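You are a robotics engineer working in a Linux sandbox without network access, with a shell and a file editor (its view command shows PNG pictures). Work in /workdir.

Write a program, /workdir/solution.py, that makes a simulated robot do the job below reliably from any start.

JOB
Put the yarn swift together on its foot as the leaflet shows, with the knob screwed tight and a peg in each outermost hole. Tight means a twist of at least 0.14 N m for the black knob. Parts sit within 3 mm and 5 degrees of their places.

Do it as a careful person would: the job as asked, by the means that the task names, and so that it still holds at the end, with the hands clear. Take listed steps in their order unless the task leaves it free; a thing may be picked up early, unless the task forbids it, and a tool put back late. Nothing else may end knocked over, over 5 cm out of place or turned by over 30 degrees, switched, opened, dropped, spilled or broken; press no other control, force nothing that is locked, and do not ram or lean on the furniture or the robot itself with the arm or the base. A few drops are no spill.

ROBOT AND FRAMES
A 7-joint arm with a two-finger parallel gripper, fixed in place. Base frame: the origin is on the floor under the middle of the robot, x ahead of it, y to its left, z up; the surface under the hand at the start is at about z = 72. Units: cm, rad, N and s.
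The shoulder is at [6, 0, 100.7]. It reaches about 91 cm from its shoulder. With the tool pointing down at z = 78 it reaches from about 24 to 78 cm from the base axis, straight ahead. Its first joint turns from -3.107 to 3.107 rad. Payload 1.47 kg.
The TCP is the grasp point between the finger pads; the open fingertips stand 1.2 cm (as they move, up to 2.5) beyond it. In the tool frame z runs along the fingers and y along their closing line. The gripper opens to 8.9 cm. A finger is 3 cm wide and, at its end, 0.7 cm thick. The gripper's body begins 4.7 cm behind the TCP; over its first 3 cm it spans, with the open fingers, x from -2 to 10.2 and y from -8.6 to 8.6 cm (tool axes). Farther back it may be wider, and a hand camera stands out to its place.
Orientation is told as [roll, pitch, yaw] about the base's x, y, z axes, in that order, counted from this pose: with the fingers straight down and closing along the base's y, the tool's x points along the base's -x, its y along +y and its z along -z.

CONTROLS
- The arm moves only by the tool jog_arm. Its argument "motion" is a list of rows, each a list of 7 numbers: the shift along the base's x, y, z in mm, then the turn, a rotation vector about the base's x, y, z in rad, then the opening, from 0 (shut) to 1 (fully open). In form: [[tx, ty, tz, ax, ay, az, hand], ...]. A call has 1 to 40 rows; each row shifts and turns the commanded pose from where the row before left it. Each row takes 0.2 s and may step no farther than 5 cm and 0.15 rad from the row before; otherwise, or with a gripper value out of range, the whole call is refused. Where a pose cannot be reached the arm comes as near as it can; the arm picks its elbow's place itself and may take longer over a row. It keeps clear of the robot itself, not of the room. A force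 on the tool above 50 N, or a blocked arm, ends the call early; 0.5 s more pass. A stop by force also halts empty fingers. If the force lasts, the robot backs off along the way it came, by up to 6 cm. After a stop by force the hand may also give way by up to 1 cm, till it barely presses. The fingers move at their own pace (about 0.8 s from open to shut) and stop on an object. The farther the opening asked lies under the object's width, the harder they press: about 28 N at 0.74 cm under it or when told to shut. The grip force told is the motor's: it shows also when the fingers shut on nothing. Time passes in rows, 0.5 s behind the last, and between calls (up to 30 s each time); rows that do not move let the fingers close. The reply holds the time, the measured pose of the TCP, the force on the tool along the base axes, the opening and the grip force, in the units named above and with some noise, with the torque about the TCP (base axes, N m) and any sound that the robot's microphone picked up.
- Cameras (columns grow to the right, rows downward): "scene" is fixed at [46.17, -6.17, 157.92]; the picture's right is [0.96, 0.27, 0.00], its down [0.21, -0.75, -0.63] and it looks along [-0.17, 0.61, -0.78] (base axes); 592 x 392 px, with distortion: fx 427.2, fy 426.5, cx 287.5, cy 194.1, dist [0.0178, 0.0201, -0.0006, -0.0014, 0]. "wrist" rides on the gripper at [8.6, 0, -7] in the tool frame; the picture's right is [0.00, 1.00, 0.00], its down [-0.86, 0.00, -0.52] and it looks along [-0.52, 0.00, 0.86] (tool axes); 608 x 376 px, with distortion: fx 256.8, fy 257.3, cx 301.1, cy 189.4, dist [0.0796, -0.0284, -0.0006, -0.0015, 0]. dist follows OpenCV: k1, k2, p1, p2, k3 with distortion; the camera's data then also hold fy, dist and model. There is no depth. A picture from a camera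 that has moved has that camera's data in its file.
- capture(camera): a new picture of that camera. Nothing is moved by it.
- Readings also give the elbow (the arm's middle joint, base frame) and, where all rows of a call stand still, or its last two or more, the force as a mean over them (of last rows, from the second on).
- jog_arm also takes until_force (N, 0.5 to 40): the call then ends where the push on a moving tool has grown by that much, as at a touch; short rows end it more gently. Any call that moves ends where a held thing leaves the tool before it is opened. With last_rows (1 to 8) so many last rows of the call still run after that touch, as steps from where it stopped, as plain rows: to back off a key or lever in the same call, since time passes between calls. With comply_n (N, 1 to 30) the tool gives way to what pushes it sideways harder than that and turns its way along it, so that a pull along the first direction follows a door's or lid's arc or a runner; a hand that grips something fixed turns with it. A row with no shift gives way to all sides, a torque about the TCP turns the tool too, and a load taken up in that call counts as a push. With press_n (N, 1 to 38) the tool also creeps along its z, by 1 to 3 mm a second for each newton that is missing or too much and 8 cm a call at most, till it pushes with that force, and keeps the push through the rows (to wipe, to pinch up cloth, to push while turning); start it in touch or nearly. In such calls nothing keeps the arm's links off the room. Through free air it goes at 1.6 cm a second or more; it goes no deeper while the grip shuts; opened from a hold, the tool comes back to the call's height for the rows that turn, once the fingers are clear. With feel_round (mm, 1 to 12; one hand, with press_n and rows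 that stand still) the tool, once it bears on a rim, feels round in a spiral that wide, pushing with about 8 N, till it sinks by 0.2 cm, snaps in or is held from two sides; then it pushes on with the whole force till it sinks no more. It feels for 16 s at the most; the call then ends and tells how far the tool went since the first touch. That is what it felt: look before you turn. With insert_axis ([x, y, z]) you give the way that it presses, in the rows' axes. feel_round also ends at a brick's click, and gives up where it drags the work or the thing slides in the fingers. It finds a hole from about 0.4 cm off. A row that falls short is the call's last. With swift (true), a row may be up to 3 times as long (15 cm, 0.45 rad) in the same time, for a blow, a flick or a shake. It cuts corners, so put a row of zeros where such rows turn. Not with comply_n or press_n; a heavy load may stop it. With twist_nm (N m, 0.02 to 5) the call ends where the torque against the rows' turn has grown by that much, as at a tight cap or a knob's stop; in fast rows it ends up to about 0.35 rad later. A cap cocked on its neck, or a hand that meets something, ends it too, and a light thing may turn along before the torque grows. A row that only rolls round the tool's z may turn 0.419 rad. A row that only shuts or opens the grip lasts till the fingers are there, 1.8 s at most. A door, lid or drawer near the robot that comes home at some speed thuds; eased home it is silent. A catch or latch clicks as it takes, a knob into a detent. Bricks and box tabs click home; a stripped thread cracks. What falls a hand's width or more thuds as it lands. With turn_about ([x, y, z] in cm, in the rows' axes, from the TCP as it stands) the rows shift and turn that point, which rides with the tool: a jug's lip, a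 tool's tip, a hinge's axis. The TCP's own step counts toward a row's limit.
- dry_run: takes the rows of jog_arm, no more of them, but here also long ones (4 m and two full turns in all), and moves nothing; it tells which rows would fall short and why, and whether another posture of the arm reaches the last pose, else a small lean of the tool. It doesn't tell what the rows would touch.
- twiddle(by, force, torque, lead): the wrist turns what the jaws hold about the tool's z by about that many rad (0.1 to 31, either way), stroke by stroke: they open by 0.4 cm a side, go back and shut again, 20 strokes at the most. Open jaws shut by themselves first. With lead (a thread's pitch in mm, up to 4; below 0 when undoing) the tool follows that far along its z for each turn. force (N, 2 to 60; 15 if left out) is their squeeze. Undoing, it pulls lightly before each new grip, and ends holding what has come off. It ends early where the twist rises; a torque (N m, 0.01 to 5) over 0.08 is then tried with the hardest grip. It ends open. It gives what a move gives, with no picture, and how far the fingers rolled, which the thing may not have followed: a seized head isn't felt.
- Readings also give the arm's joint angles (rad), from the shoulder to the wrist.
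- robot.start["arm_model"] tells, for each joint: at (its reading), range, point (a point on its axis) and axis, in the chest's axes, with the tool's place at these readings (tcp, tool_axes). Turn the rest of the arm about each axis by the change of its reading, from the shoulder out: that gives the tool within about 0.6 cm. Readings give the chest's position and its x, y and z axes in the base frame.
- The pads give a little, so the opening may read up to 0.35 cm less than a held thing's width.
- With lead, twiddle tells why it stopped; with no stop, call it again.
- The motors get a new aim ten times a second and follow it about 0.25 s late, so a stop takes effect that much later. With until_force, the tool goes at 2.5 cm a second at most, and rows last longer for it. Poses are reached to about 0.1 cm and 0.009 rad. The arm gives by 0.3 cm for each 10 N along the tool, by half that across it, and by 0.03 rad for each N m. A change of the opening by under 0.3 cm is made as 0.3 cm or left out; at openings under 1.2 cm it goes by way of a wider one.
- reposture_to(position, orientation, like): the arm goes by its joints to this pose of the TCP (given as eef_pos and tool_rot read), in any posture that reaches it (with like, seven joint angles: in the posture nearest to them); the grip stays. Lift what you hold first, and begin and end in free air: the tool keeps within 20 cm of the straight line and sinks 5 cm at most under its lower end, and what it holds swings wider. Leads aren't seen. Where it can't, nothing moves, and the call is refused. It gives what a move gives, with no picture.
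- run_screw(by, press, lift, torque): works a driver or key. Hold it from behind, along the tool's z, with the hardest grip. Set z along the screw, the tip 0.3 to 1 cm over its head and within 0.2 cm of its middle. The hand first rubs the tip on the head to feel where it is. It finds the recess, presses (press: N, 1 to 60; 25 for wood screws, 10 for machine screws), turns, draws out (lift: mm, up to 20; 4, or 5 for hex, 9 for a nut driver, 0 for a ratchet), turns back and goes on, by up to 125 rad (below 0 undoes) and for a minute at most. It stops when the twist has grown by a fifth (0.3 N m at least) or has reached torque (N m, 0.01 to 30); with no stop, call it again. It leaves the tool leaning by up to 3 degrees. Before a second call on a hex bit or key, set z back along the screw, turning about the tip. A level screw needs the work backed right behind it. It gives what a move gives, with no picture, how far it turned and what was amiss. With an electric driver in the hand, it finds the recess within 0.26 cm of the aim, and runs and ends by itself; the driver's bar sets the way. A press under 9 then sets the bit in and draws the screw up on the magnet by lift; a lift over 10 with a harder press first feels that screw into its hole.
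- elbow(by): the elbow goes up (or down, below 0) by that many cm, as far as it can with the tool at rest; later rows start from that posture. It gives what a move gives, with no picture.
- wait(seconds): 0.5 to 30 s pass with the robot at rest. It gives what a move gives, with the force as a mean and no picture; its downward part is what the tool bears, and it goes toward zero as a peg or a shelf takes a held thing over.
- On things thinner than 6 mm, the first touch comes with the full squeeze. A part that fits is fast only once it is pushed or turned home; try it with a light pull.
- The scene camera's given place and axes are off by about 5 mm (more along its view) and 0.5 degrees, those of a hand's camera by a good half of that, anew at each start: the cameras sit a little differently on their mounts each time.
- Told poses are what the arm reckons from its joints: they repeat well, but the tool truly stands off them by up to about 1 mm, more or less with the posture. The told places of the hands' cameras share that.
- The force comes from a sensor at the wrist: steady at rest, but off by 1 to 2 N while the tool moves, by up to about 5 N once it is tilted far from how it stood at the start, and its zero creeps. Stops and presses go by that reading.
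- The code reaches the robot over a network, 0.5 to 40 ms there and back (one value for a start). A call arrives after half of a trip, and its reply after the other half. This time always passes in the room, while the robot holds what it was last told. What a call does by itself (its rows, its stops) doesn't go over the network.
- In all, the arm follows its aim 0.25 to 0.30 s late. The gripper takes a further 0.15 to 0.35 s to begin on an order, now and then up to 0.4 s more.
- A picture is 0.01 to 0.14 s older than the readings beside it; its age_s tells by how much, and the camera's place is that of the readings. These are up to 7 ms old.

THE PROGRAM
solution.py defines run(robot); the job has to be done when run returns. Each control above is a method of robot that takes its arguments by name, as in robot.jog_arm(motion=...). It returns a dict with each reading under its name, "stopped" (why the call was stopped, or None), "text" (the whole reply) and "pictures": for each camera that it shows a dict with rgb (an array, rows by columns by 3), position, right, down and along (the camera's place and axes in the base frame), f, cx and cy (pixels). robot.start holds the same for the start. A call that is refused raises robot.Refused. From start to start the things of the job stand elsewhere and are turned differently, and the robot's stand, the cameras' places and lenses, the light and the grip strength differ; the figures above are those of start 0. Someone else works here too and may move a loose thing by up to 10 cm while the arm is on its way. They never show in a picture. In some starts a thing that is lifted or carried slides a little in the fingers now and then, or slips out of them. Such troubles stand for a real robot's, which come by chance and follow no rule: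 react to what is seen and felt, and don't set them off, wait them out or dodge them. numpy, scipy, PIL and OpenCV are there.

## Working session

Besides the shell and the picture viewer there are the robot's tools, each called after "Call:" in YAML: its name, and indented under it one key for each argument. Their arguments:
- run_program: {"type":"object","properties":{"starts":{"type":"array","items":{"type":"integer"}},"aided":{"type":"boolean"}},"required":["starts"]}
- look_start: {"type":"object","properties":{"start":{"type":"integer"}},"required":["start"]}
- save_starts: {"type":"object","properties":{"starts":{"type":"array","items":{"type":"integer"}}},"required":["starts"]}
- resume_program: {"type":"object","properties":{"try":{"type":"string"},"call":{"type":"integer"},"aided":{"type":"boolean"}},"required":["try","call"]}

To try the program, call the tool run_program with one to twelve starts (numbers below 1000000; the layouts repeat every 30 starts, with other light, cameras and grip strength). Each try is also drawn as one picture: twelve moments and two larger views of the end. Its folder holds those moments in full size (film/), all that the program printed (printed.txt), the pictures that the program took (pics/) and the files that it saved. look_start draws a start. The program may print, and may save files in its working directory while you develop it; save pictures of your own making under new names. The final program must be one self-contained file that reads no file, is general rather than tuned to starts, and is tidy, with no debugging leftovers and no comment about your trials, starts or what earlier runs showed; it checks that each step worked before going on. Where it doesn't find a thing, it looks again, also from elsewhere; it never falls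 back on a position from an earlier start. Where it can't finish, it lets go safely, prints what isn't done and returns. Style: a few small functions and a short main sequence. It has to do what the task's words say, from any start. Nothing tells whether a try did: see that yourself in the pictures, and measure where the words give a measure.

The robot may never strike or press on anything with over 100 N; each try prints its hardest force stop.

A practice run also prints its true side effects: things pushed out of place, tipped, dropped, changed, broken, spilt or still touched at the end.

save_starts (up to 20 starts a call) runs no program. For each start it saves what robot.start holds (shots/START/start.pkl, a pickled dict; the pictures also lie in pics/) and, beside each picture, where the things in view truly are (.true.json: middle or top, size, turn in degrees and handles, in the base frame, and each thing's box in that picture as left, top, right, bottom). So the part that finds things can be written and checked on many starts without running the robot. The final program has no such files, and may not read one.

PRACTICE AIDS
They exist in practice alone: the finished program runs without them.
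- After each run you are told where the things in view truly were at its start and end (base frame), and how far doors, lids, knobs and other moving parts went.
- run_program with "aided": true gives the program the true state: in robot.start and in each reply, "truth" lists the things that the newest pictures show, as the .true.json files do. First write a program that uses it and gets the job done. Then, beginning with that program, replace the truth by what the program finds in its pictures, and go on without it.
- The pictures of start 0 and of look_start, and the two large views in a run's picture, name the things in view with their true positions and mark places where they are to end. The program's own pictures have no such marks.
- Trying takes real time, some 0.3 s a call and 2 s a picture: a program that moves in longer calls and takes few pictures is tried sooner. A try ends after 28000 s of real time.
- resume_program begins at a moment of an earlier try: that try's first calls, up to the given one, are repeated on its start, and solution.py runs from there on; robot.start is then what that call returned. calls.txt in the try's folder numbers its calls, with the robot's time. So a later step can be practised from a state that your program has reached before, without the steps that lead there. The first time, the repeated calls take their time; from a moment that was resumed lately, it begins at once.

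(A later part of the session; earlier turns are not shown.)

```bash
cd /workdir && cat src/a_head.py src/b_*.py src/c_*.py
```

```text
"""Put the yarn swift together: washer, dark arm, pale arm, knob, then four pegs.

The wrist camera is calibrated on the holes of the swift's arms. Every part is
found in its pictures, measured again in the fingers, set in place and checked.
Lengths are in cm, angles in rad.
"""
from contextlib import suppress
from copy import copy
from dataclasses import dataclass, field, replace
from functools import cache, cached_property, partial
from itertools import permutations, product, takewhile

import cv2
import numpy as np
from scipy.ndimage import gaussian_filter1d, maximum_filter
from scipy.optimize import least_squares, minimize
from scipy.spatial.transform import Rotation

UP = np.array([0.0, 0.0, 1.0])
TABLE = 72.0

# The kit. Heights of seats are those of a part's underside.
ARM_HALF, ARM_WIDTH, ARM_HEIGHT, NOTCH = 18.5, 2.6, 1.8, 0.9
KIT = {"washer": 1, "dark": 1, "pale": 1, "knob": 1, "peg": 4}
ARMS = ("dark", "pale")
HOLES = np.array([-16.2, -12.7, -9.2, 0.0, 9.2, 12.7, 16.2])
PEG_LENGTH, TENON, PEG_HEAD = 10.0, 1.5, 9.3
CROSS_TOP = TABLE + 7.5
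SEAT = {"washer": TABLE + 5.2, "dark": TABLE + 5.7, "pale": TABLE + 5.7,
        "knob": TABLE + 7.6, "peg": CROSS_TOP - TENON}
KNOB_ON_THREAD = TABLE + 8.33
TIGHT = 0.25  # N m, well over the 0.14 asked for
BOARD = 0.4  # thickness of the board that bears the pegs' block
PEG_IN_BLOCK = TABLE + 0.5
WIDTH = {"washer": 3.4, "dark": ARM_WIDTH, "pale": ARM_WIDTH, "knob": 3.1, "peg": 1.7}
HOVER = {"washer": 5.0, "dark": 4.2, "pale": 4.2, "knob": 2.6, "peg": 4.0}  # above the seat, for the last look
LEAFLET_HALF, LEAFLET_HEIGHT, LEAFLET_LEAN, LEAFLET_DEPTH = 21.0, 26.5, 15.3, 19.3

# The robot.
SHOULDER = np.array([6.0, 0.0, 100.7])
FULL_OPENING = 8.88
LONGEST_STRETCH = 63.3
LOOKOUT = TABLE + 34.0  # height of the TCP for looking over the table
BODY_CORNER = (10.2, 0.0, -4.7)  # of the gripper, on the camera's side, in the tool frame
DOWNWARD = np.diag([-1.0, 1.0, -1.0])
FINGER = [(0.7, 0.0, 1.9), (1.2, 1.9, 4.2), (2.0, 4.2, 5.6), (4.2, 5.6, 7.2)]  # thickness, from, to behind the tip


class Trouble(Exception):
    """A step did not go as planned, and may be tried again."""


class Stuck(Exception):
    """The job cannot be finished."""


# ------------------------------------------------------------------ geometry

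def heading(angle):
    return np.array([np.cos(angle), np.sin(angle), 0.0])


def bearing(vector):
    return np.arctan2(vector[1], vector[0])


def wrapped(angle, period=2 * np.pi):
    return (angle + period / 2) % period - period / 2


def turn(vector):
    return Rotation.from_rotvec(vector).as_matrix()


def at_height(point, z):
    return np.array([point[0], point[1], z])


def apart(a, b):
    """Distance as seen from above."""
    return np.linalg.norm(a[..., :2] - b[..., :2], axis=-1)


@dataclass
class Pose:
    """A place and its axes. Parts have their origin in the middle of the underside."""
    at: np.ndarray
    axes: np.ndarray = field(default_factory=lambda: np.eye(3))

    def place(self, points):
        return self.at + np.asarray(points, float) @ self.axes.T

    def local(self, points):
        return (points - self.at) @ self.axes

    def __matmul__(self, other):
        return Pose(self.place(other.at), self.axes @ other.axes)

    def inverse(self):
        return Pose(-self.at @ self.axes, self.axes.T)

    def nudged(self, step):
        """Shifted and turned by six numbers along its own axes."""
        return self @ Pose(np.array(step[:3], float), turn(step[3:6]))

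    def raised(self, height):
        return Pose(self.at + height * UP, self.axes)

    @property
    def angle(self):
        return bearing(self.axes[:, 0])

    @property
    def is_fallen(self):
        return self.axes[2, 2] < 0.5


def flat(point, angle=0.0):
    return Pose(np.array(point, float), turn(angle * UP))


def turned(*profile):
    """Surface points of a convex turned piece, from (radius, height) pairs."""
    angles = np.linspace(0, 2 * np.pi, 48, endpoint=False)
    return np.array([[r * np.cos(a), r * np.sin(a), h] for r, h in profile for a in angles])


BAR = np.array([[x, side * y, z] for x in np.linspace(-ARM_HALF, ARM_HALF, 38) for side in (-1, 1)
                for y, z in ((1.2, 0.0), (1.3, 0.1), (1.3, 1.7), (1.2, 1.8))])
SHAPE = {
    "dark": [BAR], "pale": [BAR], "cross": [BAR, BAR[:, [1, 0, 2]]],
    "foot": [turned((6.0, 0.2), (6.22, 0.9), (6.1, 1.4))],
    "washer": [turned((1.7, 0.0), (1.7, 0.5))],
    "knob": [turned((1.53, 0.33), (1.53, 1.6), (1.3, 1.95))],
    "peg": [turned((0.22, 0.0), (0.43, 0.28), (0.43, TENON)), turned((0.885, TENON), (0.895, 1.8), (0.685, 2.3)),
            turned((0.685, 2.0), (0.645, 8.6)),
            turned((0.6, 8.5), (0.79, 8.9), (0.8, PEG_HEAD), (0.77, 9.6), (0.63, 9.85), (0.35, PEG_LENGTH))],
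}


def hole_points(kind):
    """Middles of the holes on the upper side of an arm or of the whole cross."""
    if kind not in ARMS + ("cross",):
        return np.zeros((0, 3))
    if kind == "cross":
        points = hole_points("pale")[HOLES != 0]
        return np.vstack([points, points[:, [1, 0, 2]]])
    points = np.c_[HOLES, 0 * HOLES, np.full(len(HOLES), ARM_HEIGHT)]
    points[HOLES == 0, 2] -= NOTCH if kind == "dark" else 0
    return points


def fingertip(width):
    """How far the fingertips stand beyond the TCP at an opening."""
    return np.sqrt(5.5 ** 2 - (width / 2 - 0.9) ** 2) - 3.0


def finger_boxes(width):
    """The fingers as boxes in the tool frame, each a list of (low, high) for x, y and z."""
    tip = fingertip(width)
    return [[(-1.5, 1.5), (side * width / 2, side * (width / 2 + thick)), (tip - to, tip - start)]
            for side in (-1, 1) for thick, start, to in FINGER]


def leaflet_corners(leaflet):
    """The leaflet's pose lies on the middle of its lower edge, with x pointing behind it."""
    return leaflet.place([[depth, side * (LEAFLET_HALF + 0.5), z] for side in (-1, 1)
                          for depth, z in ((0, 0), (LEAFLET_LEAN, LEAFLET_HEIGHT), (LEAFLET_DEPTH, 0))])


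# ------------------------------------------------------------------ pictures

def ramp(values, low, high):
    return np.clip((values - low) / (high - low), 0, 1)


class View:
    """One picture with its camera. Colours are logarithms, counted from the table's blue."""

    def __init__(self, picture, mount=np.zeros(6)):
        left, _, right = np.linalg.svd(np.c_[picture["right"], picture["down"], picture["along"]])
        self.told = Pose(np.array(picture["position"], float), left @ right)
        self.camera = self.told.nudged(mount)
        self.focal = np.array([picture["f"], picture.get("fy", picture["f"])])
        self.middle = np.array([picture["cx"], picture["cy"]]) - 0.5
        self.lens = np.array(picture.get("dist", np.zeros(5)), float)
        self.rgb = cv2.GaussianBlur(np.asarray(picture["rgb"], np.float32), (0, 0), 0.6)
        self.seen = np.ones(self.rgb.shape[:2], np.float32)

    @cached_property
    def colour(self):
        red, green, blue = np.moveaxis(np.log(self.rgb + 8), 2, 0)
        warm, lit = red - blue, self.rgb[..., 1] > 45
        table = lit & (warm < np.percentile(warm[lit], 3) + 0.12)
        shades = {"red": red - green, "yellow": green - blue, "warm": warm, "light": green, "wood": red}
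        return {name: shade - np.median(shade[table]) for name, shade in shades.items()}

    def shade(self, name):
        """A colour channel, or how much each pixel looks like a material (0 to 1)."""
        c = self.colour
        if name not in c:
            neutral = ramp(c["warm"], 0.08, 0.16) * ramp(c["warm"], 0.6, 0.45)
            c[name] = {
                "table": lambda: ramp(c["warm"], 0.2, 0.1),
                "white": lambda: neutral * ramp(c["light"], 0.05, 0.3),
                "black": lambda: neutral * ramp(c["light"], -0.1, -0.4),
                "orange": lambda: ramp(c["red"], 0.42, 0.54),
                "gold": lambda: ramp(c["yellow"] - c["red"], 0.35, 0.6),
                "timber": lambda: ramp(c["warm"], 0.3, 0.55),
                "dull": lambda: -c["light"] - 2 * np.minimum(abs(c["warm"] - 0.33), 0.35),
            }[name]()
        return c[name]

    def project(self, points, camera=None):
        inside = (camera or self.camera).local(points)
        xy = inside[..., :2] / np.maximum(inside[..., 2:], 0.1)
        x, y = xy[..., :1], xy[..., 1:]
        k1, k2, p1, p2, k3 = self.lens
        r2 = np.minimum(x * x + y * y, 2.6)
        bent = xy * (1 + r2 * (k1 + r2 * (k2 + r2 * k3)) + 2 * np.clip(p1 * y + p2 * x, -0.1, 0.1))
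        return (bent + r2 * [p2, p1]) * self.focal + self.middle

    def read(self, image, pixels):
        pixels = np.asarray(pixels, np.float32)
        flat_pixels = pixels.reshape(-1, pixels.shape[-2], 2)
        values = cv2.remap(image, flat_pixels[..., 0], flat_pixels[..., 1], cv2.INTER_LINEAR)
        return values.reshape(pixels.shape[:-1] + image.shape[2:])

    def sample(self, names, points):
        """The named shades at these points of the room (0 where hidden), then whether they are seen."""
        pixels = self.project(points)
        seen = self.read(self.seen, pixels)
        return [self.read(self.shade(name), pixels) * seen for name in names] + [seen]

    def hide(self, corners):
        """Leave out what a convex body covers."""
        pairs = np.array(list(permutations(corners, 2)))
        points = np.vstack([pairs[:, 0] * t + pairs[:, 1] * (1 - t) for t in np.linspace(0.5, 1, 8)])
        points = points[self.camera.local(points)[:, 2] > 1.5]
        if len(points) > 2:
            hull = cv2.convexHull(self.project(points).astype(np.int32))
            cv2.fillConvexPoly(self.seen, hull, 0)
            cv2.polylines(self.seen, [hull], True, 0, 5)

    def whole(self):
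        """The same view with nothing left out."""
        view = copy(self)
        view.seen = np.ones_like(self.seen)
        return view


def floor_grid(middle, half, step, z):
    ticks = np.arange(-half, half + step / 2, step)
    x, y = np.meshgrid(ticks + middle[0], ticks + middle[1])
    return np.dstack([x, y, np.full_like(x, z)])


def ring_mean(image, inner, outer, step):
    reach = int(outer / step)
    radius = step * np.hypot(*np.mgrid[-reach:reach + 1, -reach:reach + 1])
    kernel = ((radius >= inner) & (radius <= outer)).astype(np.float32)
    return cv2.filter2D(image, -1, kernel / kernel.sum())


def peaks(score, grid, least, spacing):
    """(score, point) of the local maxima, best first, no two of them closer than spacing."""
    found = []
    rows, columns = np.nonzero((score > least) & (score == maximum_filter(score, 5)))
    for row, column in sorted(zip(rows, columns), key=lambda index: -score[index])[:400]:
        if all(apart(grid[row, column], point) > spacing for _, point in found):
            found.append((score[row, column], grid[row, column]))
    return found


def falling(profiles):
    """How much each profile falls from one sample to the next."""
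    return -gaussian_filter1d(profiles, 3, axis=1, order=1, mode="nearest")


def steepest(slopes, ticks):
    """The tick at which each row of slopes is greatest."""
    near = abs(np.arange(len(ticks)) - slopes.argmax(1)[:, None]) <= 8
    weight = np.clip(slopes - 0.6 * slopes.max(1, keepdims=True), 0, None) * near + 1e-12
    return (weight * ticks).sum(1) / weight.sum(1)


# ------------------------------------------------------------------ measuring

FINE = 0.2
# The shade that falls at a part's outline, and by how much per pixel at least.
OUTLINE_SHADE = {"washer": ("yellow", 0.06), "knob": ("dull", 0.06), "peg": ("red", 0.025),
                 **dict.fromkeys(("foot", "cross") + ARMS, ("warm", 0.07))}


def outline(view, kind, pose):
    """Points of a part, in its own frame, that form its outline, with the normals there."""
    hulls, points, normals = [], [np.zeros((0, 3))], [np.zeros((0, 2))]
    for piece in SHAPE[kind]:
        seen_from = view.camera.local(pose.place(piece))
        piece = piece[np.hypot(*seen_from[:, :2].T) < 1.6 * seen_from[:, 2]]
        if len(piece) > 2:
            pixels = view.project(pose.place(piece)).astype(np.float32)
            order = cv2.convexHull(pixels, returnPoints=False)[:, 0]
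            hulls.append((piece[order], pixels[order]))
    for corners, pixels in hulls:
        side = np.roll(pixels, -1, 0) - pixels
        length = np.linalg.norm(side, axis=1) + 1e-6
        ends = np.cumsum(length)
        marks = np.linspace(0, ends[-1], int(np.clip(ends[-1] / 2, 12, 200)), endpoint=False)
        k = np.searchsorted(ends, marks, "right")
        share = 1 - ((ends[k] - marks) / length[k])[:, None]
        free = [all(cv2.pointPolygonTest(other, tuple(pixel), True) < -0.5
                    for _, other in hulls if other is not pixels) for pixel in pixels[k] + share * side[k]]
        points.append((corners[k] + share * (np.roll(corners, -1, 0)[k] - corners[k]))[free])
        normals.append((side[k, ::-1] * [1, -1] / length[k, None])[free])
    return np.vstack(points), np.vstack(normals)


def outline_marks(view, kind, pose, reach):
    """Edges sought within reach of a part's outline. From afar they are told by the part's shade, then by any contrast.

    Rows hold the point, the normal, the pixel (nan where none is found) and whether the shade is right there.
    """
    points, normals = outline(view, kind, pose)
    if not len(points):
        return np.zeros((0, 8))
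    pixels = view.project(pose.place(points))
    span = max(3.0, reach * view.focal[0] / np.linalg.norm(pose.at - view.camera.at))
    ticks = np.arange(-span, span, 0.25)
    lines = pixels[:, None] + ticks[:, None] * normals[:, None]
    name, least = OUTLINE_SHADE[kind]
    slopes = 4 * falling(view.read(view.shade(name), lines)) / least
    right_shade = slopes.max(1) > 1
    if reach < FINE:
        slopes = np.linalg.norm(falling(view.read(view.rgb, lines)), axis=2) * np.exp(-(ticks / span) ** 2)
    offsets = np.where(slopes.max(1) > 1, steepest(slopes, ticks), np.nan)
    inside = np.all((pixels > span) & (pixels < np.array(view.seen.shape[::-1]) - span - 1), axis=1)
    marks = np.c_[points, normals, pixels + offsets[:, None] * normals, right_shade]
    return marks[inside & (view.read(view.seen, pixels) > 0.5)]


def centre_hole(view, point, axes):
    """The exact middle of the hole near a point, in the plane of axes; nan if it is not round."""
    rim = np.array([heading(a) for a in np.linspace(0, 2 * np.pi, 32, endpoint=False)])
    ticks = np.linspace(0.3, 0.75, 24)
    design = np.c_[rim[:, :2], np.ones(len(rim))]
    for _ in range(8):
        colours = view.read(view.rgb, view.project(point + (rim @ axes.T)[:, None] * ticks[:, None]))
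        unlike_wood = np.linalg.norm(colours - colours[:, -2:].mean(1, keepdims=True), axis=-1)
        contrast = unlike_wood[:, :10].max(1) + 1e-6
        inside = ramp(np.maximum.accumulate(unlike_wood[:, ::-1], axis=1) / contrast[:, None], 0.3, 0.7)
        radii = ticks[0] + np.ptp(ticks) * inside.mean(1)
        weights = clear = np.minimum(contrast / (0.2 * colours[:, -1].mean() + 1), 1)
        for _ in range(3):
            circle = np.linalg.lstsq(design * weights[:, None], radii * weights, rcond=None)[0]
            weights = clear / np.hypot(1, (design @ circle - radii) / 0.03)
        point = point + axes[:, :2] @ circle[:2]
    return point if weights.mean() > 0.45 and 0.38 < circle[2] < 0.56 else np.full(3, np.nan)


def hole_scores(view, grid, step):
    """How much each point of a grid looks like a dark hole in wood, and how light the wood is."""
    wood, timber, seen = view.sample(["wood", "timber"], grid)
    around = ring_mean(wood, 0.65, 1.0, step)
    uneven = np.sqrt(np.abs(ring_mean(wood * wood, 0.65, 1.0, step) - around ** 2))
    score = around - ring_mean(wood, 0, 0.3, step) - uneven
    fits = (ring_mean(timber, 0.65, 1.0, step) > 0.4) & (ring_mean(seen, 0, 1.0, step) > 0.98)
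    return score * fits, around


def hole_marks(view, kind, pose, reach=0.0):
    """The holes of an arm, in the form of outline_marks. With reach, the darkest spot that near is taken."""
    marks = []
    for hole in hole_points(kind):
        near, sight = pose.place(hole), view.camera.at - pose.place(hole)
        if (sight @ pose.axes[:, 2] < 0.55 * np.linalg.norm(sight) or np.linalg.norm(sight) > 52
                or view.sample([], pose.place(hole + floor_grid((0, 0), 0.6, 0.6, 0)))[0].min() < 1):
            continue
        if reach:
            grid = pose.place(hole + floor_grid((0, 0), reach + 1.0, 0.1, 0.0))
            near = grid[10:-10, 10:-10].reshape(-1, 3)[hole_scores(view, grid, 0.1)[0][10:-10, 10:-10].argmax()]
        pixel = view.project(centre_hole(view, near, pose.axes))
        marks += [[*hole, *normal, *pixel, True] for normal in ((1, 0), (0, 1), (-1, 0), (0, -1))]
    return np.reshape(marks, (-1, 8))


def misfit(view, pose, marks, camera=None):
    """How many pixels each mark lies inside the part's outline."""
    return ((view.project(pose.place(marks[:, :3]), camera) - marks[:, 5:7]) * marks[:, 3:5]).sum(1)


def measure(kind, pose, views, slack, reach=0.8):
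    """Fit a part to its edges and holes. slack gives how far each of its six freedoms may be off.

    Returns the pose and the share of the sought marks that agree with it.
    """
    scale, guess = np.r_[slack, 0.7], np.zeros(7)
    pivot = flat(PEG_HEAD * UP * (kind == "peg"))

    def moved(x):
        return (pose @ pivot).nudged(x * scale) @ pivot.inverse()

    for search in (reach, reach, max(reach / 2, FINE), 0.15, 0.12):
        near = moved(guess)
        marks = [np.vstack([outline_marks(view, kind, near, search)] + [hole_marks(view, kind, near, search * (search > FINE))] * 4)
                 for view in views]

        def errors(x):
            return np.concatenate([misfit(view, moved(x), m) + x[6] * scale[6] for view, m in zip(views, marks)])

        soft = 0.4 + 6 * (search - 0.12)
        guess = least_squares(lambda x: np.r_[0.7 * soft * np.arctan(np.nan_to_num(errors(x)) / soft), x], guess).x
    agreeing = (abs(errors(guess)) < 1.0) * np.vstack(marks)[:, 7]
    return moved(guess), agreeing.sum() / max(len(agreeing), 20)


def sag_between(before, after, arm):
    """How far the outermost hole of an arm has sunk from one picture to the next."""
    x, y = np.meshgrid(np.arange(3, ARM_HALF + 0.1, 0.07), np.arange(-1.4, 1.41, 0.07))
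    top = np.dstack([x, y, np.full_like(x, ARM_HEIGHT)])
    was = np.dstack(before.sample(["wood", "warm"], arm.place(top)))

    def mismatch(motion):
        sag, swing, shift = motion
        moved = arm.nudged([shift, 0, 0, 0, sag / HOLES[-1], swing / HOLES[-1]])
        now = np.dstack(after.sample(["wood", "warm"], moved.place(top)))
        seen = was[..., 2:] * now[..., 2:] > 0.99
        change = (now - was)[..., :2] * seen
        detail = cv2.GaussianBlur(change, (0, 0), 1) - cv2.GaussianBlur(change, (0, 0), 4)
        return np.sqrt(np.log1p((detail / 0.05) ** 2).sum() / max(seen.sum(), 1)) + 3 * shift ** 2

    return minimize(mismatch, np.zeros(3), method="Powell", bounds=[(-0.3, 1), (-0.4, 0.4), (-0.15, 0.15)],
                    options={"xtol": 0.01, "ftol": 1e-3}).x[0]


def calibrate(views, arms):
    """The camera's error on its mount, from the arms' holes seen from several sides; and the misfit."""
    slide = np.array([1, 1, 0, 0, 0, 1.0])
    guess = np.zeros(6 + 6 * len(arms))

    def placed(x):
        return {kind: pose.nudged(step * slide) for (kind, pose), step in zip(arms.items(), x[6:].reshape(-1, 6))}

    for reach in (1.4, 0.4):
        marks = [(view, kind, hole_marks(view, kind, pose, reach))
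                 for view in views for kind, pose in placed(guess).items()]

        def errors(x):
            poses = placed(x)
            found = np.concatenate([misfit(v, poses[k], m, v.told.nudged(x[:6])) for v, k, m in marks])
            return found[np.isfinite(found)]

        guess = least_squares(lambda x: np.r_[errors(x), 0.3 * x[:3], 15 * x[3:6], 0.01 * x[6:]],
                              guess, loss="soft_l1", f_scale=0.3).x
        for view in views:
            view.camera = view.told.nudged(guess[:6])
    left = abs(errors(guess))
    return guess[:6], np.percentile(left, 85) if len(left) > 120 else np.inf


# ------------------------------------------------------------------ finding

def find_foot(view):
    """The orange disc on the blue table, or None."""
    step = 0.5
    grid = floor_grid((10, 0), 85, step, TABLE + 1.2)
    warm, table, _ = view.sample(["warm", "table"], grid)
    warm = np.minimum(warm, 1.0)
    score = ring_mean(warm, 0, 5.5, step) - ring_mean(warm, 7, 9, step)
    found = peaks(score * (ring_mean(table, 7, 11, step) > 0.25), grid, 0.5, 10)
    return flat(at_height(found[0][1], TABLE)) if found else None


def find_leaflet(views, foot):
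    """The leaflet's lower edge: a white border of known length that faces the foot. Or None."""
    step, best, found = 0.4, 0.4, None
    across, deep = np.meshgrid(np.arange(-45, 45, step), np.arange(7, 40, step))
    points = np.dstack([deep, across, 0 * deep])
    for angle in bearing(foot.at - SHOULDER) + np.radians(np.arange(-60, 61, 1.5)):
        frame = flat(foot.at, angle)
        white, seen = np.sum([v.sample(["white"], frame.place(points)) for v in views], axis=0)
        white = cv2.blur(white / np.maximum(seen, 1), (int(2 * LEAFLET_HALF / step), 2))
        score = white[3:] - white[:-3]
        if score.max() > best:
            best = score.max()
            found = flat(frame.place(points[1:-2].reshape(-1, 3)[score.argmax()]), angle)
    return found


def has_tone(kind, wood):
    return (wood > 0.42) == (kind == "pale")


def find_arm(kind, views, foot):
    """The arm, by the pattern of its holes: a list of one pose or none."""
    grid = floor_grid(foot.at, 55, 0.12, TABLE + ARM_HEIGHT)
    bar = np.array([[x, y, ARM_HEIGHT] for x in np.arange(-18, 18.1, 1.0) for y in (-0.8, 0.8)])
    guesses = []
    for view in views:
        score, wood = hole_scores(view, grid, 0.12)
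        holes = np.array([point for _, point in peaks(score * has_tone(kind, wood), grid, 0.2, 1.5)[:40]])
        for first, second in permutations(holes, 2):
            for inner, outer in ((4, 5), (5, 6), (4, 6)):
                if abs(apart(first, second) - HOLES[outer] + HOLES[inner]) < 0.4:
                    angle = bearing(second - first)
                    pose = flat(at_height(first - HOLES[inner] * heading(angle), TABLE), angle)
                    hits = np.sum(apart(pose.place(hole_points(kind))[:, None], holes).min(1) < 0.6)
                    timber, seen = np.sum([v.sample(["timber"], pose.place(bar)) for v in views], axis=0)
                    guesses.append((hits + 12 * timber.sum() / max(seen.sum(), 1), pose))
    score, pose = max(guesses, key=lambda guess: guess[0], default=(0, None))
    return [pose] if score > 11.5 else []


def find_strips(kind, views, foot):
    """A fallen peg, or an arm on its side, shows as a strip of its colour. Each is given as a level pose along it."""
    step, angles = 0.4, np.radians(np.arange(0, 180, 2.0))
    name, half, width, top = ("orange", PEG_LENGTH / 2, 1.4, 0.9) if kind == "peg" else ("timber", ARM_HALF, ARM_HEIGHT, ARM_WIDTH)
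    grid = floor_grid(foot.at, 55, step, TABLE + top)
    samples = [view.sample([name, "wood"], grid) for view in views]
    strip = sum(shade * (kind == "peg" or has_tone(kind, wood)) for shade, wood, _ in samples)
    strip *= (apart(grid, foot.at) > 6.3) / np.maximum(sum(seen for *_, seen in samples), 1)
    scores = []
    for angle in angles:
        along, across, _ = abs(flat(0 * UP, angle).local(floor_grid((0, 0), half + 3.5, step, 0)).transpose(2, 0, 1))
        core = (along < half) & (across < width / 2)
        rim = (along < half + 3) & (across < 4) & ((along > half) | (across > 2))
        scores.append(cv2.filter2D(strip, -1, core / core.sum() - rim / rim.sum()))
    places = np.dstack([grid[..., :2], angles[np.argmax(scores, axis=0)]])
    return [flat([x, y, TABLE], angle) for _, (x, y, angle) in peaks(np.max(scores, axis=0), places, 0.25, 4)[:KIT[kind]]]


def find_cross(views, foot):
    """The direction of the dark arm on the spindle: a list of one angle or none."""
    angles = np.radians(np.arange(0, 180, 1.0))
    bar = np.array([[x, y, CROSS_TOP - TABLE] for x in np.r_[-18:-6.5, 7:18.5] for y in (-0.9, 0.9)])
    points = np.array([flat(foot.at, angle).place(bar) for angle in angles])
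    timber, wood, seen = np.sum([view.sample(["timber", "wood"], points) for view in views], axis=(0, 3))
    score = (timber - np.maximum(wood - 0.3 * seen, 0)) / np.maximum(seen, 1)
    score = gaussian_filter1d(score, 1.5, mode="wrap")
    return [angles[score.argmax()]] if score.max() > 0.6 else []


def find_discs(kind, views, foot):
    """Places where the washer or the knob seems to lie, the likeliest first."""
    step, name, z = 0.25, {"washer": "gold", "knob": "black"}[kind], {"washer": 1.0, "knob": 1.3}[kind]
    grid = floor_grid(foot.at, 50, step, TABLE + z)
    scores = []
    for view in views:
        shade, table, _ = view.sample([name, "table"], grid)
        score = ring_mean(shade, 0, 1.4, step) - ring_mean(shade, 2.4, 3.2, step)
        scores.append(score * (ring_mean(table, 0, 8, step) > 0.15))
    score = 0.7 * np.max(scores, axis=0) + 0.3 * np.mean(scores, axis=0)
    return [flat(at_height(point, TABLE + 0.4)) for _, point in peaks(score, grid, 0.3, 3)]


def find_standing_pegs(views, foot):
    """Pegs in their block: places whose whole upright line looks orange from every side."""
    heights = PEG_IN_BLOCK + np.linspace(2.3, 9.7, 7)
    grid = floor_grid(foot.at, 36, 0.2, PEG_IN_BLOCK)
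    orange, seen = np.sum([view.sample(["orange"], grid + (z - PEG_IN_BLOCK) * UP)
                           for view in views for z in heights], axis=0)
    score = cv2.GaussianBlur(orange / np.maximum(seen, 2 * len(heights)), (0, 0), 1.5)
    return [flat(point) for _, point in peaks(score * (apart(grid, foot.at) > 8), grid, 0.6, 2.8)]
```

```bash
cd /workdir && cat src/d_*.py src/e_*.py src/f_*.py
```

```text
# ------------------------------------------------------------------ room and reach

def tool(at, facing, lean=0.0, roll=0.0):
    """A pose of the TCP. The camera is on the side that it faces; lean tips the fingers that way."""
    return Pose(np.array(at, float), Rotation.from_euler("xyz", [roll, lean, facing + np.pi]).as_matrix() @ DOWNWARD)


def tool_angles(pose):
    """(facing, lean, roll), with facing counted so that the wrist never turns through its stop."""
    roll, lean, yaw = Rotation.from_matrix(pose.axes @ DOWNWARD).as_euler("xyz")
    outward = bearing(pose.at - SHOULDER)
    return np.array([outward + wrapped(yaw + np.pi - outward), lean, roll])


def wrist_twist(pose):
    return abs(tool_angles(pose)[0] - bearing(pose.at - SHOULDER))


def stretch(pose):
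    """The distance that upper arm and forearm have to span."""
    along = pose.axes[:, 2]
    wrist = pose.at - 24.7 * along - SHOULDER
    return np.hypot(wrist @ along, np.linalg.norm(np.cross(wrist, along)) - 7.6)


def within_reach(pose):
    """The pose, drawn toward the shoulder as far as need be."""
    while stretch(pose) > LONGEST_STRETCH:
        pose = Pose(pose.at - 0.3 * heading(bearing(pose.at - SHOULDER)), pose.axes)
    return pose


def between(start, end, step):
    """Poses on the straight way from start to end, a row's step apart."""
    first, last = tool_angles(start), tool_angles(end)
    count = int(max(np.linalg.norm(end.at - start.at) / step, np.linalg.norm(last - first) / 0.12)) + 1
    return [tool(start.at + t * (end.at - start.at), *(first + t * (last - first)))
            for t in np.arange(1, count + 1) / count]


# For collisions, a body is a set of upright cylinders: rows of x, y, z, radius and half height.
BULK = {
    "foot": [(0, 0, top / 2, radius, top / 2) for radius, top in ((6.3, 1.5), (5, 1.9), (3.2, 3), (2.1, 5.2), (0.5, 8.7))],
    "washer": [(0, 0, 0.25, 1.7, 0.25)],
    "knob": [(0, 0, 1.0, 1.55, 1.0)],
    "peg": [(0, 0, z, 0.88, 0.88) for z in np.linspace(0.88, 9.12, 6)],
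    "block": [(0, 0, 0.5, 2.0, 1.0)],
    **dict.fromkeys(ARMS, [(x, 0, 0.9, 1.4, 0.9) for x in np.linspace(-17.3, 17.3, 29)]),
}


@cache
def hand_bulk(opening):
    """The fingers, their knuckles, the gripper's body with the camera, and the wrist, in the tool frame."""
    rows = []
    for thick, start, end in FINGER:
        radius = min(thick / 2, 0.75)
        for x, out, back in product(np.linspace(radius - 1.5, 1.5 - radius, 4), {radius, thick - radius},
                                    (start + radius, end - radius)):
            rows += [(x, side * (opening / 2 + out), fingertip(opening) - back, radius, radius) for side in (-1, 1)]
    rows += [(0, y, z, 1.0, 1.0) for y, z in product((-5.7, 5.7), (-4.0, -5.7))]
    rows += [(x, y, -5.7, 1.0, 1.0) for x, y in product(np.linspace(-1, 9.2, 7), np.linspace(-4, 4, 6))]
    rows += [(x, y, -10.2, 2.5, 2.5) for x, y in product(np.linspace(-2, 8.2, 4), np.linspace(-4.2, 4.2, 4))]
    return np.array(rows + [(0, 0, z, 6.5, 6.5) for z in (-17, -25)])


@dataclass(eq=False)
class Part:
    kind: str
    pose: Pose

    def bulk(self, frame=Pose(np.zeros(3))):
        rows = np.array(BULK[self.kind], float)
        return np.c_[(frame @ self.pose).place(rows[:, :3]), rows[:, 3:]]


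@dataclass
class Bench:
    """What is known of the table. Fitted parts turn with the cross and are given in its frame."""
    foot: Pose
    cross: Pose = None
    leaflet: Pose = None
    loose: list = field(default_factory=list)
    fitted: list = field(default_factory=list)
    sockets: list = field(default_factory=list)  # the holes of the pegs' block
    views: list = field(default_factory=list)

    def obstacles(self, but=None):
        """The bulk of all things. Arms that bear pegs get a wide berth, for at a touch they toss them out."""
        standing = [Part("foot", self.foot)] + [Part("block", flat(socket)) for socket in self.sockets] + self.loose
        berth = np.array([0, 0, 0, 1.0, 1.0]) * bool(of_kind(self.fitted, "peg"))
        return np.vstack([part.bulk() for part in standing if part is not but]
                         + [part.bulk(self.cross) + berth * (part.kind in ARMS) for part in self.fitted])

    def covers(self, part):
        """Whether something is in the way of lifting a part straight up."""
        obstacles = self.obstacles(but=part)
        overhead = obstacles[obstacles[:, 2] - obstacles[:, 4] > TABLE + 3]
        return gaps(part.bulk(), overhead)[0].min(initial=1.0) < 0

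    def hand_gaps(self, pose, opening, obstacles):
        """As gaps, for the hand at a pose; the last column is the sloping leaflet."""
        rows = hand_bulk(opening)
        body = np.c_[pose.place(rows[:, :3]), rows[:, 3:]]
        beside, above = gaps(body, obstacles)
        depth, side, height = self.leaflet.local(body[:, :3]).T
        slope = np.minimum((depth + body[:, 3] + 0.5) / LEAFLET_LEAN, 1.0) * LEAFLET_HEIGHT
        return np.c_[beside, abs(side) - body[:, 3] - LEAFLET_HALF - 1.5], np.c_[above, height - body[:, 3] / 2 - slope]


def of_kind(parts, *kinds):
    return [part for part in parts if part.kind in kinds]


def upright(parts):
    """The pegs among the parts that have not fallen."""
    return [peg for peg in of_kind(parts, "peg") if not peg.pose.is_fallen]


def gaps(body, obstacles):
    """How far each cylinder of a body stays beside, and above, each obstacle."""
    beside = apart(body[:, None], obstacles) - body[:, 3:4] - obstacles[:, 3]
    return beside, body[:, 2:3] - body[:, 4:5] - obstacles[:, 2] - obstacles[:, 4]


def lift_needed(beside, above):
    return np.max(1.2 - above[beside < 1.5], initial=0.0)


# ------------------------------------------------------------------ choosing grips

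# Where the pads take a part (from its origin; an arm from its very middle), how far behind the fingertips that lies, and the opening before.
HOLD = {"washer": ((0, 0, 0.25), 0.28, 4.8), "knob": ((0, 0, 1.2), 0.55, 4.6), "peg": ((0, 0, PEG_HEAD), 1.7, 2.8),
        "dark": ((-2.0, 0, 0), 0.65, 4.2), "pale": ((-3.2, 0, 0), 0.65, 4.2)}
SPINS = np.radians(np.arange(0, 360, 10))


def rating(bench, pose, opening, obstacles, headroom=12.0):
    """How good a pose of the hand is: free of things, upright and easy on the wrist. Below 0 it is unfit."""
    lean = tool_angles(pose)[1]
    if max(stretch(pose), stretch(pose.raised(headroom))) > LONGEST_STRETCH or wrist_twist(pose) > 2.3:
        return -9.0
    if not -0.82 < lean < 1.25 or pose.place(BODY_CORNER)[2] < TABLE + 2.8:
        return -9.0
    room = np.maximum(*bench.hand_gaps(pose, opening, obstacles)).min()
    return min(room, 1.2) * max(1 - 0.7 * abs(lean), 0.3) * (1 - 0.08 * wrist_twist(pose))


def best_way(bench, opening, obstacles, *choices):
    """A way is a row of poses, and rates as its worst one. The best way of the first choice that has a fit one."""
    for ways in choices:
        scores = [min(rating(bench, pose, opening, obstacles) for pose in way) for way in ways]
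        if max(scores, default=0) > 0:
            return ways[np.argmax(scores)]
    raise Trouble("there is no room for the hand")


def grip_at(part, facing, lean, along=0.0):
    """The pose of the TCP that takes a part, shifted along its axis if need be, with the fingertips clear of the table."""
    point, inset, _ = HOLD[part.kind]
    frame = flat(part.pose.place(ARM_HEIGHT / 2 * UP), facing) if part.kind in ARMS else part.pose
    axes = tool(part.pose.at, facing, lean).axes
    tips = frame.place(point + along * UP) + inset * axes[:, 2]
    tips[2] = max(tips[2], TABLE + (0.12 if part.kind == "washer" else 0.22) + 1.5 * abs(np.sin(lean)))
    return Pose(tips - fingertip(WIDTH[part.kind]) * axes[:, 2], axes)


def in_fingers(grip, part):
    """The part in the frame of a tool that has shut on it, which centres and squares it."""
    seen = grip.inverse() @ part.pose
    pitch = np.arctan2(-seen.axes[0, 2], -seen.axes[2, 2])
    return Part(part.kind, Pose(seen.at * [1, 0, 1], turn([0, pitch, 0]) @ DOWNWARD))


def best_seat(bench, load, seats):
    """Of a part's equal seats, the one that suits the hand best, with its rating.

    A peg must be aimed most exactly along its arm, and the camera tells most exactly what lies across its view.
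    """
    obstacles = bench.obstacles()
    hovering = [(bench.cross @ seat @ load.pose.inverse()).raised(HOVER[load.kind]) for seat in seats]
    headroom, along_arm = (3.0, 0.6) if load.kind == "peg" else (12.0, 0.0)
    scores = [rating(bench, pose, HOLD[load.kind][2], obstacles, headroom) * (1 - along_arm * abs(np.cos(seat.angle - bearing(seat.at))))
              for pose, seat in zip(hovering, seats)]
    return max(scores), seats[np.argmax(scores)]


def slants(peg):
    """Facings and leans at which the fingers slant toward a fallen peg's tenon: part of the turn that stands it up."""
    to_head = bearing(peg.pose.axes[:, 2])
    return [(to_head, -0.4), (to_head + np.pi, 0.8)]


def grips_on(part):
    """The ways of taking a part, as grip_at wants them, in lists of falling preference."""
    leans = (0.0, 0.1, 0.2) if part.kind == "washer" else np.arange(0, 0.65, 0.1)
    if part.kind == "peg" and part.pose.is_fallen:
        facings, to_shoulder = bearing(part.pose.axes[:, 2]) + np.array([0, np.pi]), TENON + 0.2 - PEG_HEAD
        return [slants(part), product(facings, leans, (0.0, to_shoulder)), product(facings, [0.0], (0.9, to_shoulder - 0.9))]
    return [product(part.pose.angle + np.array([0, np.pi]) if part.kind in ARMS else SPINS, leans)]


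def best_grip(bench, part, seats=None):
    """The rating and the pose of the best grip on a part from which one of the seats is reached."""
    obstacles, feasible = bench.obstacles(but=part), {}
    for ways in [] if part.pose.is_fallen and bench.covers(part) else grips_on(part):
        grips = [(grip_at(part, *way), way[1]) for way in ways]
        rated = [(rating(bench, grip, HOLD[part.kind][2], obstacles), grip, lean) for grip, lean in grips]
        for score, grip, lean in sorted(rated, key=lambda choice: -choice[0]):
            if seats is not None and lean not in feasible:
                feasible[lean] = best_seat(bench, in_fingers(grip, part), seats)[0] > 0.2
            if score > 0.05 and feasible.get(lean, True):
                return score, grip
    return -9.0, None


# ------------------------------------------------------------------ the hand

class Hand:
    """Moves, grips and takes pictures. What it holds, its load, is given in the tool frame."""

    def __init__(self, robot):
        self.robot, self.reading = robot, robot.start
        self.opening, self.mount = FULL_OPENING, np.zeros(6)
        self.load = self.as_gripped = self.taken_from = None

    @property
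    def pose(self):
        roll, lean, yaw = self.reading["tool_rot"]
        return tool(self.reading["eef_pos"], yaw - np.pi, lean, roll)

    @property
    def width(self):
        return self.reading["gripper_width"]

    @property
    def held(self):
        return self.pose @ self.load.pose

    def order(self, control, **arguments):
        try:
            self.reading = getattr(self.robot, control)(**arguments)
        except self.robot.Refused as refusal:
            raise Trouble(f"{control} was refused: {refusal}") from None

    def follow(self, corners, step, **options):
        """Go straight from corner to corner. Returns whether something stopped the hand."""
        poses = [self.pose]
        for corner in corners:
            poses += between(poses[-1], corner, step) + [corner]
        rows = [[*10 * (b.at - a.at), *Rotation.from_matrix(b.axes @ a.axes.T).as_rotvec(), self.opening / FULL_OPENING]
                for a, b in zip(poses, poses[1:] + poses[-1:])]
        for first in range(0, len(rows), 40):
            self.order("jog_arm", motion=np.array(rows[first:first + 40]).tolist(), **options)
            if self.load and self.width < WIDTH[self.load.kind] - 0.7:
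                self.load = None
                raise Trouble("a part slipped out of the fingers")
            if self.reading["stopped"]:
                return True
        return False

    def move(self, *corners, step=3.5):
        if self.follow(corners, step) or np.linalg.norm(self.pose.at - corners[-1].at) > 1.0:
            raise Trouble("the hand did not get where it should")

    def swing_over(self, point):
        """Go by the joints to high above a point of the table, with the wrist in the middle of its range."""
        outward = float(bearing(point - SHOULDER))
        above = within_reach(tool(at_height(point, LOOKOUT), outward))
        self.order("reposture_to", position=above.at.tolist(), orientation=[0.0, 0.0, outward - np.pi],
                   like=[outward, 0.3, 0.0, 1.4, 0.0, 1.1, 0.0])

    def bring(self, goal):
        """Put the load exactly at a pose. The joints stick and overshoot, so correct by part of the error, in little hops."""
        self.move(goal.raised(0.3) @ self.load.pose.inverse(), step=1.5)
        for _ in range(8):
            nearer = Pose(self.pose.at + (goal.at - self.held.at) * [0.4, 0.4, 0.9], self.pose.axes)
            self.move(nearer.raised(0.3), nearer, step=0.2)
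            if apart(goal.at, self.held.at) < 0.03:
                break

    def lower(self, goal, force=4.0, step=0.16):
        """Go down to a pose of the TCP, or until something is touched. Returns whether it was."""
        return self.follow([goal, goal], step, until_force=force)

    def feel_round(self, width_mm):
        """Ease the load over an edge of the spindle."""
        self.order("jog_arm", motion=[[0.0] * 7] * 3, press_n=4.0, feel_round=width_mm, insert_axis=[0, 0, -1])

    def is_held(self):
        """Whether the load resists a small push to either side."""
        rest = self.pose
        held = all(self.follow([rest.nudged([0, side, 0, 0, 0, 0])] * 2, 0.1, until_force=2.5) for side in (0.4, -0.4))
        self.move(rest)
        return held

    def open_to(self, opening):
        self.opening, self.load = opening, None
        self.order("jog_arm", motion=[[0.0] * 6 + [opening / FULL_OPENING]] * 3)

    def look(self):
        view = View(self.robot.capture(camera="wrist")["pictures"]["wrist"], self.mount)
        for box in finger_boxes(self.width):
            view.hide(self.pose.place(list(product(*box))))
        return view

    def look_past_peg(self):
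        view = self.look()
        view.hide(self.held.place(list(product((-1.0, 1.0), (-1.0, 1.0), (0.0, PEG_LENGTH)))))
        return view


def travel(hand, bench, goal):
    """Go to a pose over all that is in the way, and no higher. An arm is first drawn away from the leaflet."""
    corners, obstacles = [hand.pose, goal], bench.obstacles()
    if hand.load and hand.load.kind in ARMS:
        behind = bench.leaflet.axes[:, 0]
        corners.insert(1, Pose(hand.pose.at - max((hand.held.at - bench.foot.at) @ behind, 0) * behind, hand.pose.axes))
    level = [Pose(at_height(corner.at, max(hand.pose.at[2], goal.at[2])), corner.axes) for corner in corners]
    lift = 0.0
    for pose in [pose for start, end in zip(level, level[1:]) for pose in between(start, end, 1.5)]:
        lift = max(lift, lift_needed(*bench.hand_gaps(pose, max(hand.opening, round(hand.width)), obstacles)))
        if hand.load:
            lift = max(lift, lift_needed(*gaps(hand.load.bulk(pose), obstacles)))
    hand.move(*[within_reach(corner.raised(lift)) for corner in level], goal)


def look_from(hand, bench, pose):
    """A picture from a pose, or from as near to it as there is room."""
    pose = within_reach(pose)
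    travel(hand, bench, within_reach(pose.raised(lift_needed(*bench.hand_gaps(pose, hand.opening, bench.obstacles())))))
    return hand.look()


# ------------------------------------------------------------------ looking over the table

# How far a part's first guess may be off, in each of its six freedoms.
ON_TABLE = {"washer": [1, 1, 1, 0, 0, 0], "knob": [1, 1, 0, 0, 0, 0], "peg": [0.4, 0.4, 0, 0, 0, 0],
            **dict.fromkeys(ARMS, [1, 1, 0, 0, 0, 0.05])}
ON_ITS_SIDE = {"peg": [1, 0.1, 1, 0.03, 0.1, 0], **dict.fromkeys(ARMS, [1, 0, 1, 0, 0.05, 0])}
# How a fallen part lies in the strip that it shows. Its y axis is upright.
IN_STRIP = {"peg": Pose(np.array([-PEG_LENGTH / 2, 0, 0.88]), turn(np.pi / 2 * UP) @ turn([np.pi / 2, 0, 0])),
            **dict.fromkeys(ARMS, Pose(np.array([0, ARM_HEIGHT, ARM_WIDTH]) / 2, turn([np.pi / 2, 0, 0])))}
# Where the parts belong, in the frame of the cross.
PLACES = {kind: [(SEAT[kind] - SEAT["dark"]) * UP + (kind == "peg") * HOLES[-1] * heading(k * np.pi / 2) for k in range(count)]
          for kind, count in KIT.items()}


def seats_at(kind, point):
    """The ways in which a part may be turned in its place."""
    return [flat(point, angle) for angle in {"dark": (0, np.pi), "pale": (np.pi / 2, -np.pi / 2)}.get(kind, SPINS)]


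def overviews(hand, bench, attempt):
    """Pictures of the table from the left, the middle and the right; every attempt from other places."""
    outward = bench.leaflet.angle if bench.leaflet else bearing(bench.foot.at - SHOULDER)
    frame = flat(at_height(bench.foot.at, LOOKOUT) + 5 * bool(attempt) * heading(2.4 * attempt), outward)
    hand.opening = FULL_OPENING
    views = []
    for ahead, aside, facing, lean in ((-4, 20, np.pi / 2, 0), (2, 3, 0, 0.12), (-3, -18, -np.pi / 2, 0)):
        pose = within_reach(tool(frame.place([ahead, aside, 0]), outward + facing, lean))
        hand.move(within_reach(Pose(at_height(hand.pose.at, LOOKOUT), hand.pose.axes)), pose)
        views.append(hand.look())
    return views


def measure_loose(kind, guess, views, reach):
    """As measure, for a part at rest. A fallen peg may point either way; the knob may lie on the table or on the board."""
    if guess.is_fallen:
        ways = [guess] + [guess.nudged([0, 0, PEG_LENGTH, 0, np.pi, 0])] * (kind == "peg")
        return max((measure(kind, way, views, ON_ITS_SIDE[kind], reach) for way in ways), key=lambda fit: fit[1])
    if kind != "knob":
        return measure(kind, guess, views, ON_TABLE[kind], reach)
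    low, high = (measure(kind, flat(at_height(guess.at, z)), views, ON_TABLE[kind], reach) for z in (TABLE, TABLE + BOARD))
    table, seen = np.sum([view.sample(["table"], low[0].place(turned((2.3, 0.2)))) for view in views], axis=(0, 2))
    return low if low[1] + table / max(seen, 1) > high[1] + 0.5 else high


def sight(kind, bench):
    """The loose parts of a kind that the last overviews show."""
    views, foot, fitted = bench.views, bench.foot, of_kind(bench.fitted, kind)
    if kind == "peg":
        guesses = [guess for guess in find_standing_pegs(views, foot)
                   if all(apart(guess.at, bench.cross.place(peg.pose.at)) > 1.5 for peg in fitted)]
    else:
        guesses = find_arm(kind, views, foot) if kind in ARMS else find_discs(kind, views, foot)[:3]
    wanted = KIT[kind] - len(fitted)
    fits = [fit for fit in (measure_loose(kind, guess, views, 0.8) for guess in guesses) if fit[1] > 0.4]
    if kind in ARMS or kind == "peg" and len(fits) < wanted:
        fallen = [measure_loose(kind, strip @ IN_STRIP[kind], views, 0.8) for strip in find_strips(kind, views, foot)]
        fits = sorted(fits + [fit for fit in fallen if fit[1] > 0.65], key=lambda fit: -fit[1])
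    return [Part(kind, pose) for pose, _ in fits[:wanted]]


def sight_cross(bench, views, near_hub=True):
    """Measure the spindle's place and how the arms on it have turned."""
    foot, share = measure("foot", bench.foot, views, [0.1, 0.1, 0, 0, 0, 0], 0.3) if near_hub else (None, 0)
    cross = flat(at_height((foot if share > 0.3 else bench.foot).at, SEAT["dark"]), bench.cross.angle)
    arms, play = len(of_kind(bench.fitted, *ARMS)), 0.03 if near_hub else 0.1
    if arms:
        cross, share = measure("dark" if arms == 1 else "cross", cross, views, [play, play, 0, 0, 0, 0.2])
    if share > 0.4:
        bench.cross = cross


def is_seated(bench, part):
    """Whether the last overviews show a part in its seat. The arms have some play, which shifts the pegs' holes."""
    seat, play = bench.cross @ part.pose, 0.3 if part.kind == "peg" else 0.1
    pose, share = measure(part.kind, seat, bench.views, [play, play, 0.5, 0.02, 0.02, 0.02 * (part.kind in ARMS)])
    return share > 0.45 and apart(pose.at, seat.at) < 3 * play and abs(pose.at[2] - seat.at[2]) < 0.3


def survey(hand, bench, in_work=None):
    """Find the leaflet, the cross and all loose parts, and see which seats of the kind in work are filled.

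    While something is missing, look again from elsewhere.
    """
    for attempt in range(4):
        bench.views = overviews(hand, bench, attempt)
        bench.leaflet = find_leaflet(bench.views, bench.foot) or bench.leaflet
        expected = [Part(in_work, seats_at(in_work, point)[0]) for point in PLACES.get(in_work, [])]
        bench.fitted = [part for part in bench.fitted if part.kind != in_work] + expected
        if of_kind(bench.fitted, *ARMS):
            for angle in find_cross(bench.views, bench.foot):
                bench.cross = flat(bench.cross.at, bench.cross.angle + wrapped(angle - bench.cross.angle, np.pi))
            sight_cross(bench, bench.views)
        bench.fitted = [part for part in bench.fitted if part not in expected or is_seated(bench, part)]
        for view in bench.views:
            view.hide(leaflet_corners(bench.leaflet))
            for arm in of_kind(bench.fitted, *ARMS):
                view.hide((bench.cross @ arm.pose).place(BAR[abs(BAR[:, 0]) == ARM_HALF]))
        bench.loose = [part for kind in KIT if len(of_kind(bench.fitted, kind)) < KIT[kind]
                       for part in sight(kind, bench)]
        if len(upright(bench.loose)) == KIT["peg"]:
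            bench.sockets = [peg.pose.at for peg in upright(bench.loose)]
        missing = [kind for kind in KIT if len(of_kind(bench.loose + bench.fitted, kind)) < KIT[kind]]
        if not missing:
            return
    raise Stuck("not found: " + ", ".join(missing))


def seek_foot(hand):
    """The foot as the scene camera shows it; failing that, swing the arm round and look with both cameras."""
    foot, outward = find_foot(View(hand.robot.start["pictures"]["scene"])), bearing(hand.pose.at - SHOULDER)
    for aside in (0.0, 0.7, -0.7):
        if foot is None:
            hand.swing_over(SHOULDER + 45 * heading(outward + aside))
            foot = find_foot(hand.look()) or find_foot(View(hand.robot.capture(camera="scene")["pictures"]["scene"]))
    if foot is None:
        raise Stuck("not found: foot")
    return foot


def get_bearings(hand):
    """Find the foot and the leaflet, and calibrate the wrist camera."""
    bench = Bench(seek_foot(hand))
    hand.swing_over(bench.foot.at)
    for attempt in range(4):
        views = overviews(hand, bench, attempt)
        bench.foot = measure("foot", find_foot(views[1]) or bench.foot, views, [1, 1, 0, 0, 0, 0], 1.2)[0]
        bench.leaflet = find_leaflet(views, bench.foot)
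        if bench.leaflet is None:
            continue
        for view in views:
            view.hide(leaflet_corners(bench.leaflet))
        arms = {kind: pose for kind in ARMS for pose in find_arm(kind, views, bench.foot)}
        if not arms:
            continue
        nearest = min(arms.values(), key=lambda arm: apart(arm.at, SHOULDER))
        outward = bearing(nearest.at - SHOULDER)
        for facing in outward + np.array([-np.pi / 2, 0, np.pi / 2]):
            views.append(look_from(hand, bench, tool(nearest.at - 6 * heading(outward) + 21 * UP, facing)))
        hand.mount, misfit_px = calibrate(views, arms)
        bench.foot, share = measure("foot", bench.foot, views, [1, 1, 0, 0, 0, 0], 1.0)
        if misfit_px < 0.5 and share > 0.5:
            bench.cross = flat(at_height(bench.foot.at, SEAT["dark"]))
            return bench
    raise Stuck("the foot, the leaflet or the arms are not to be made out")
```

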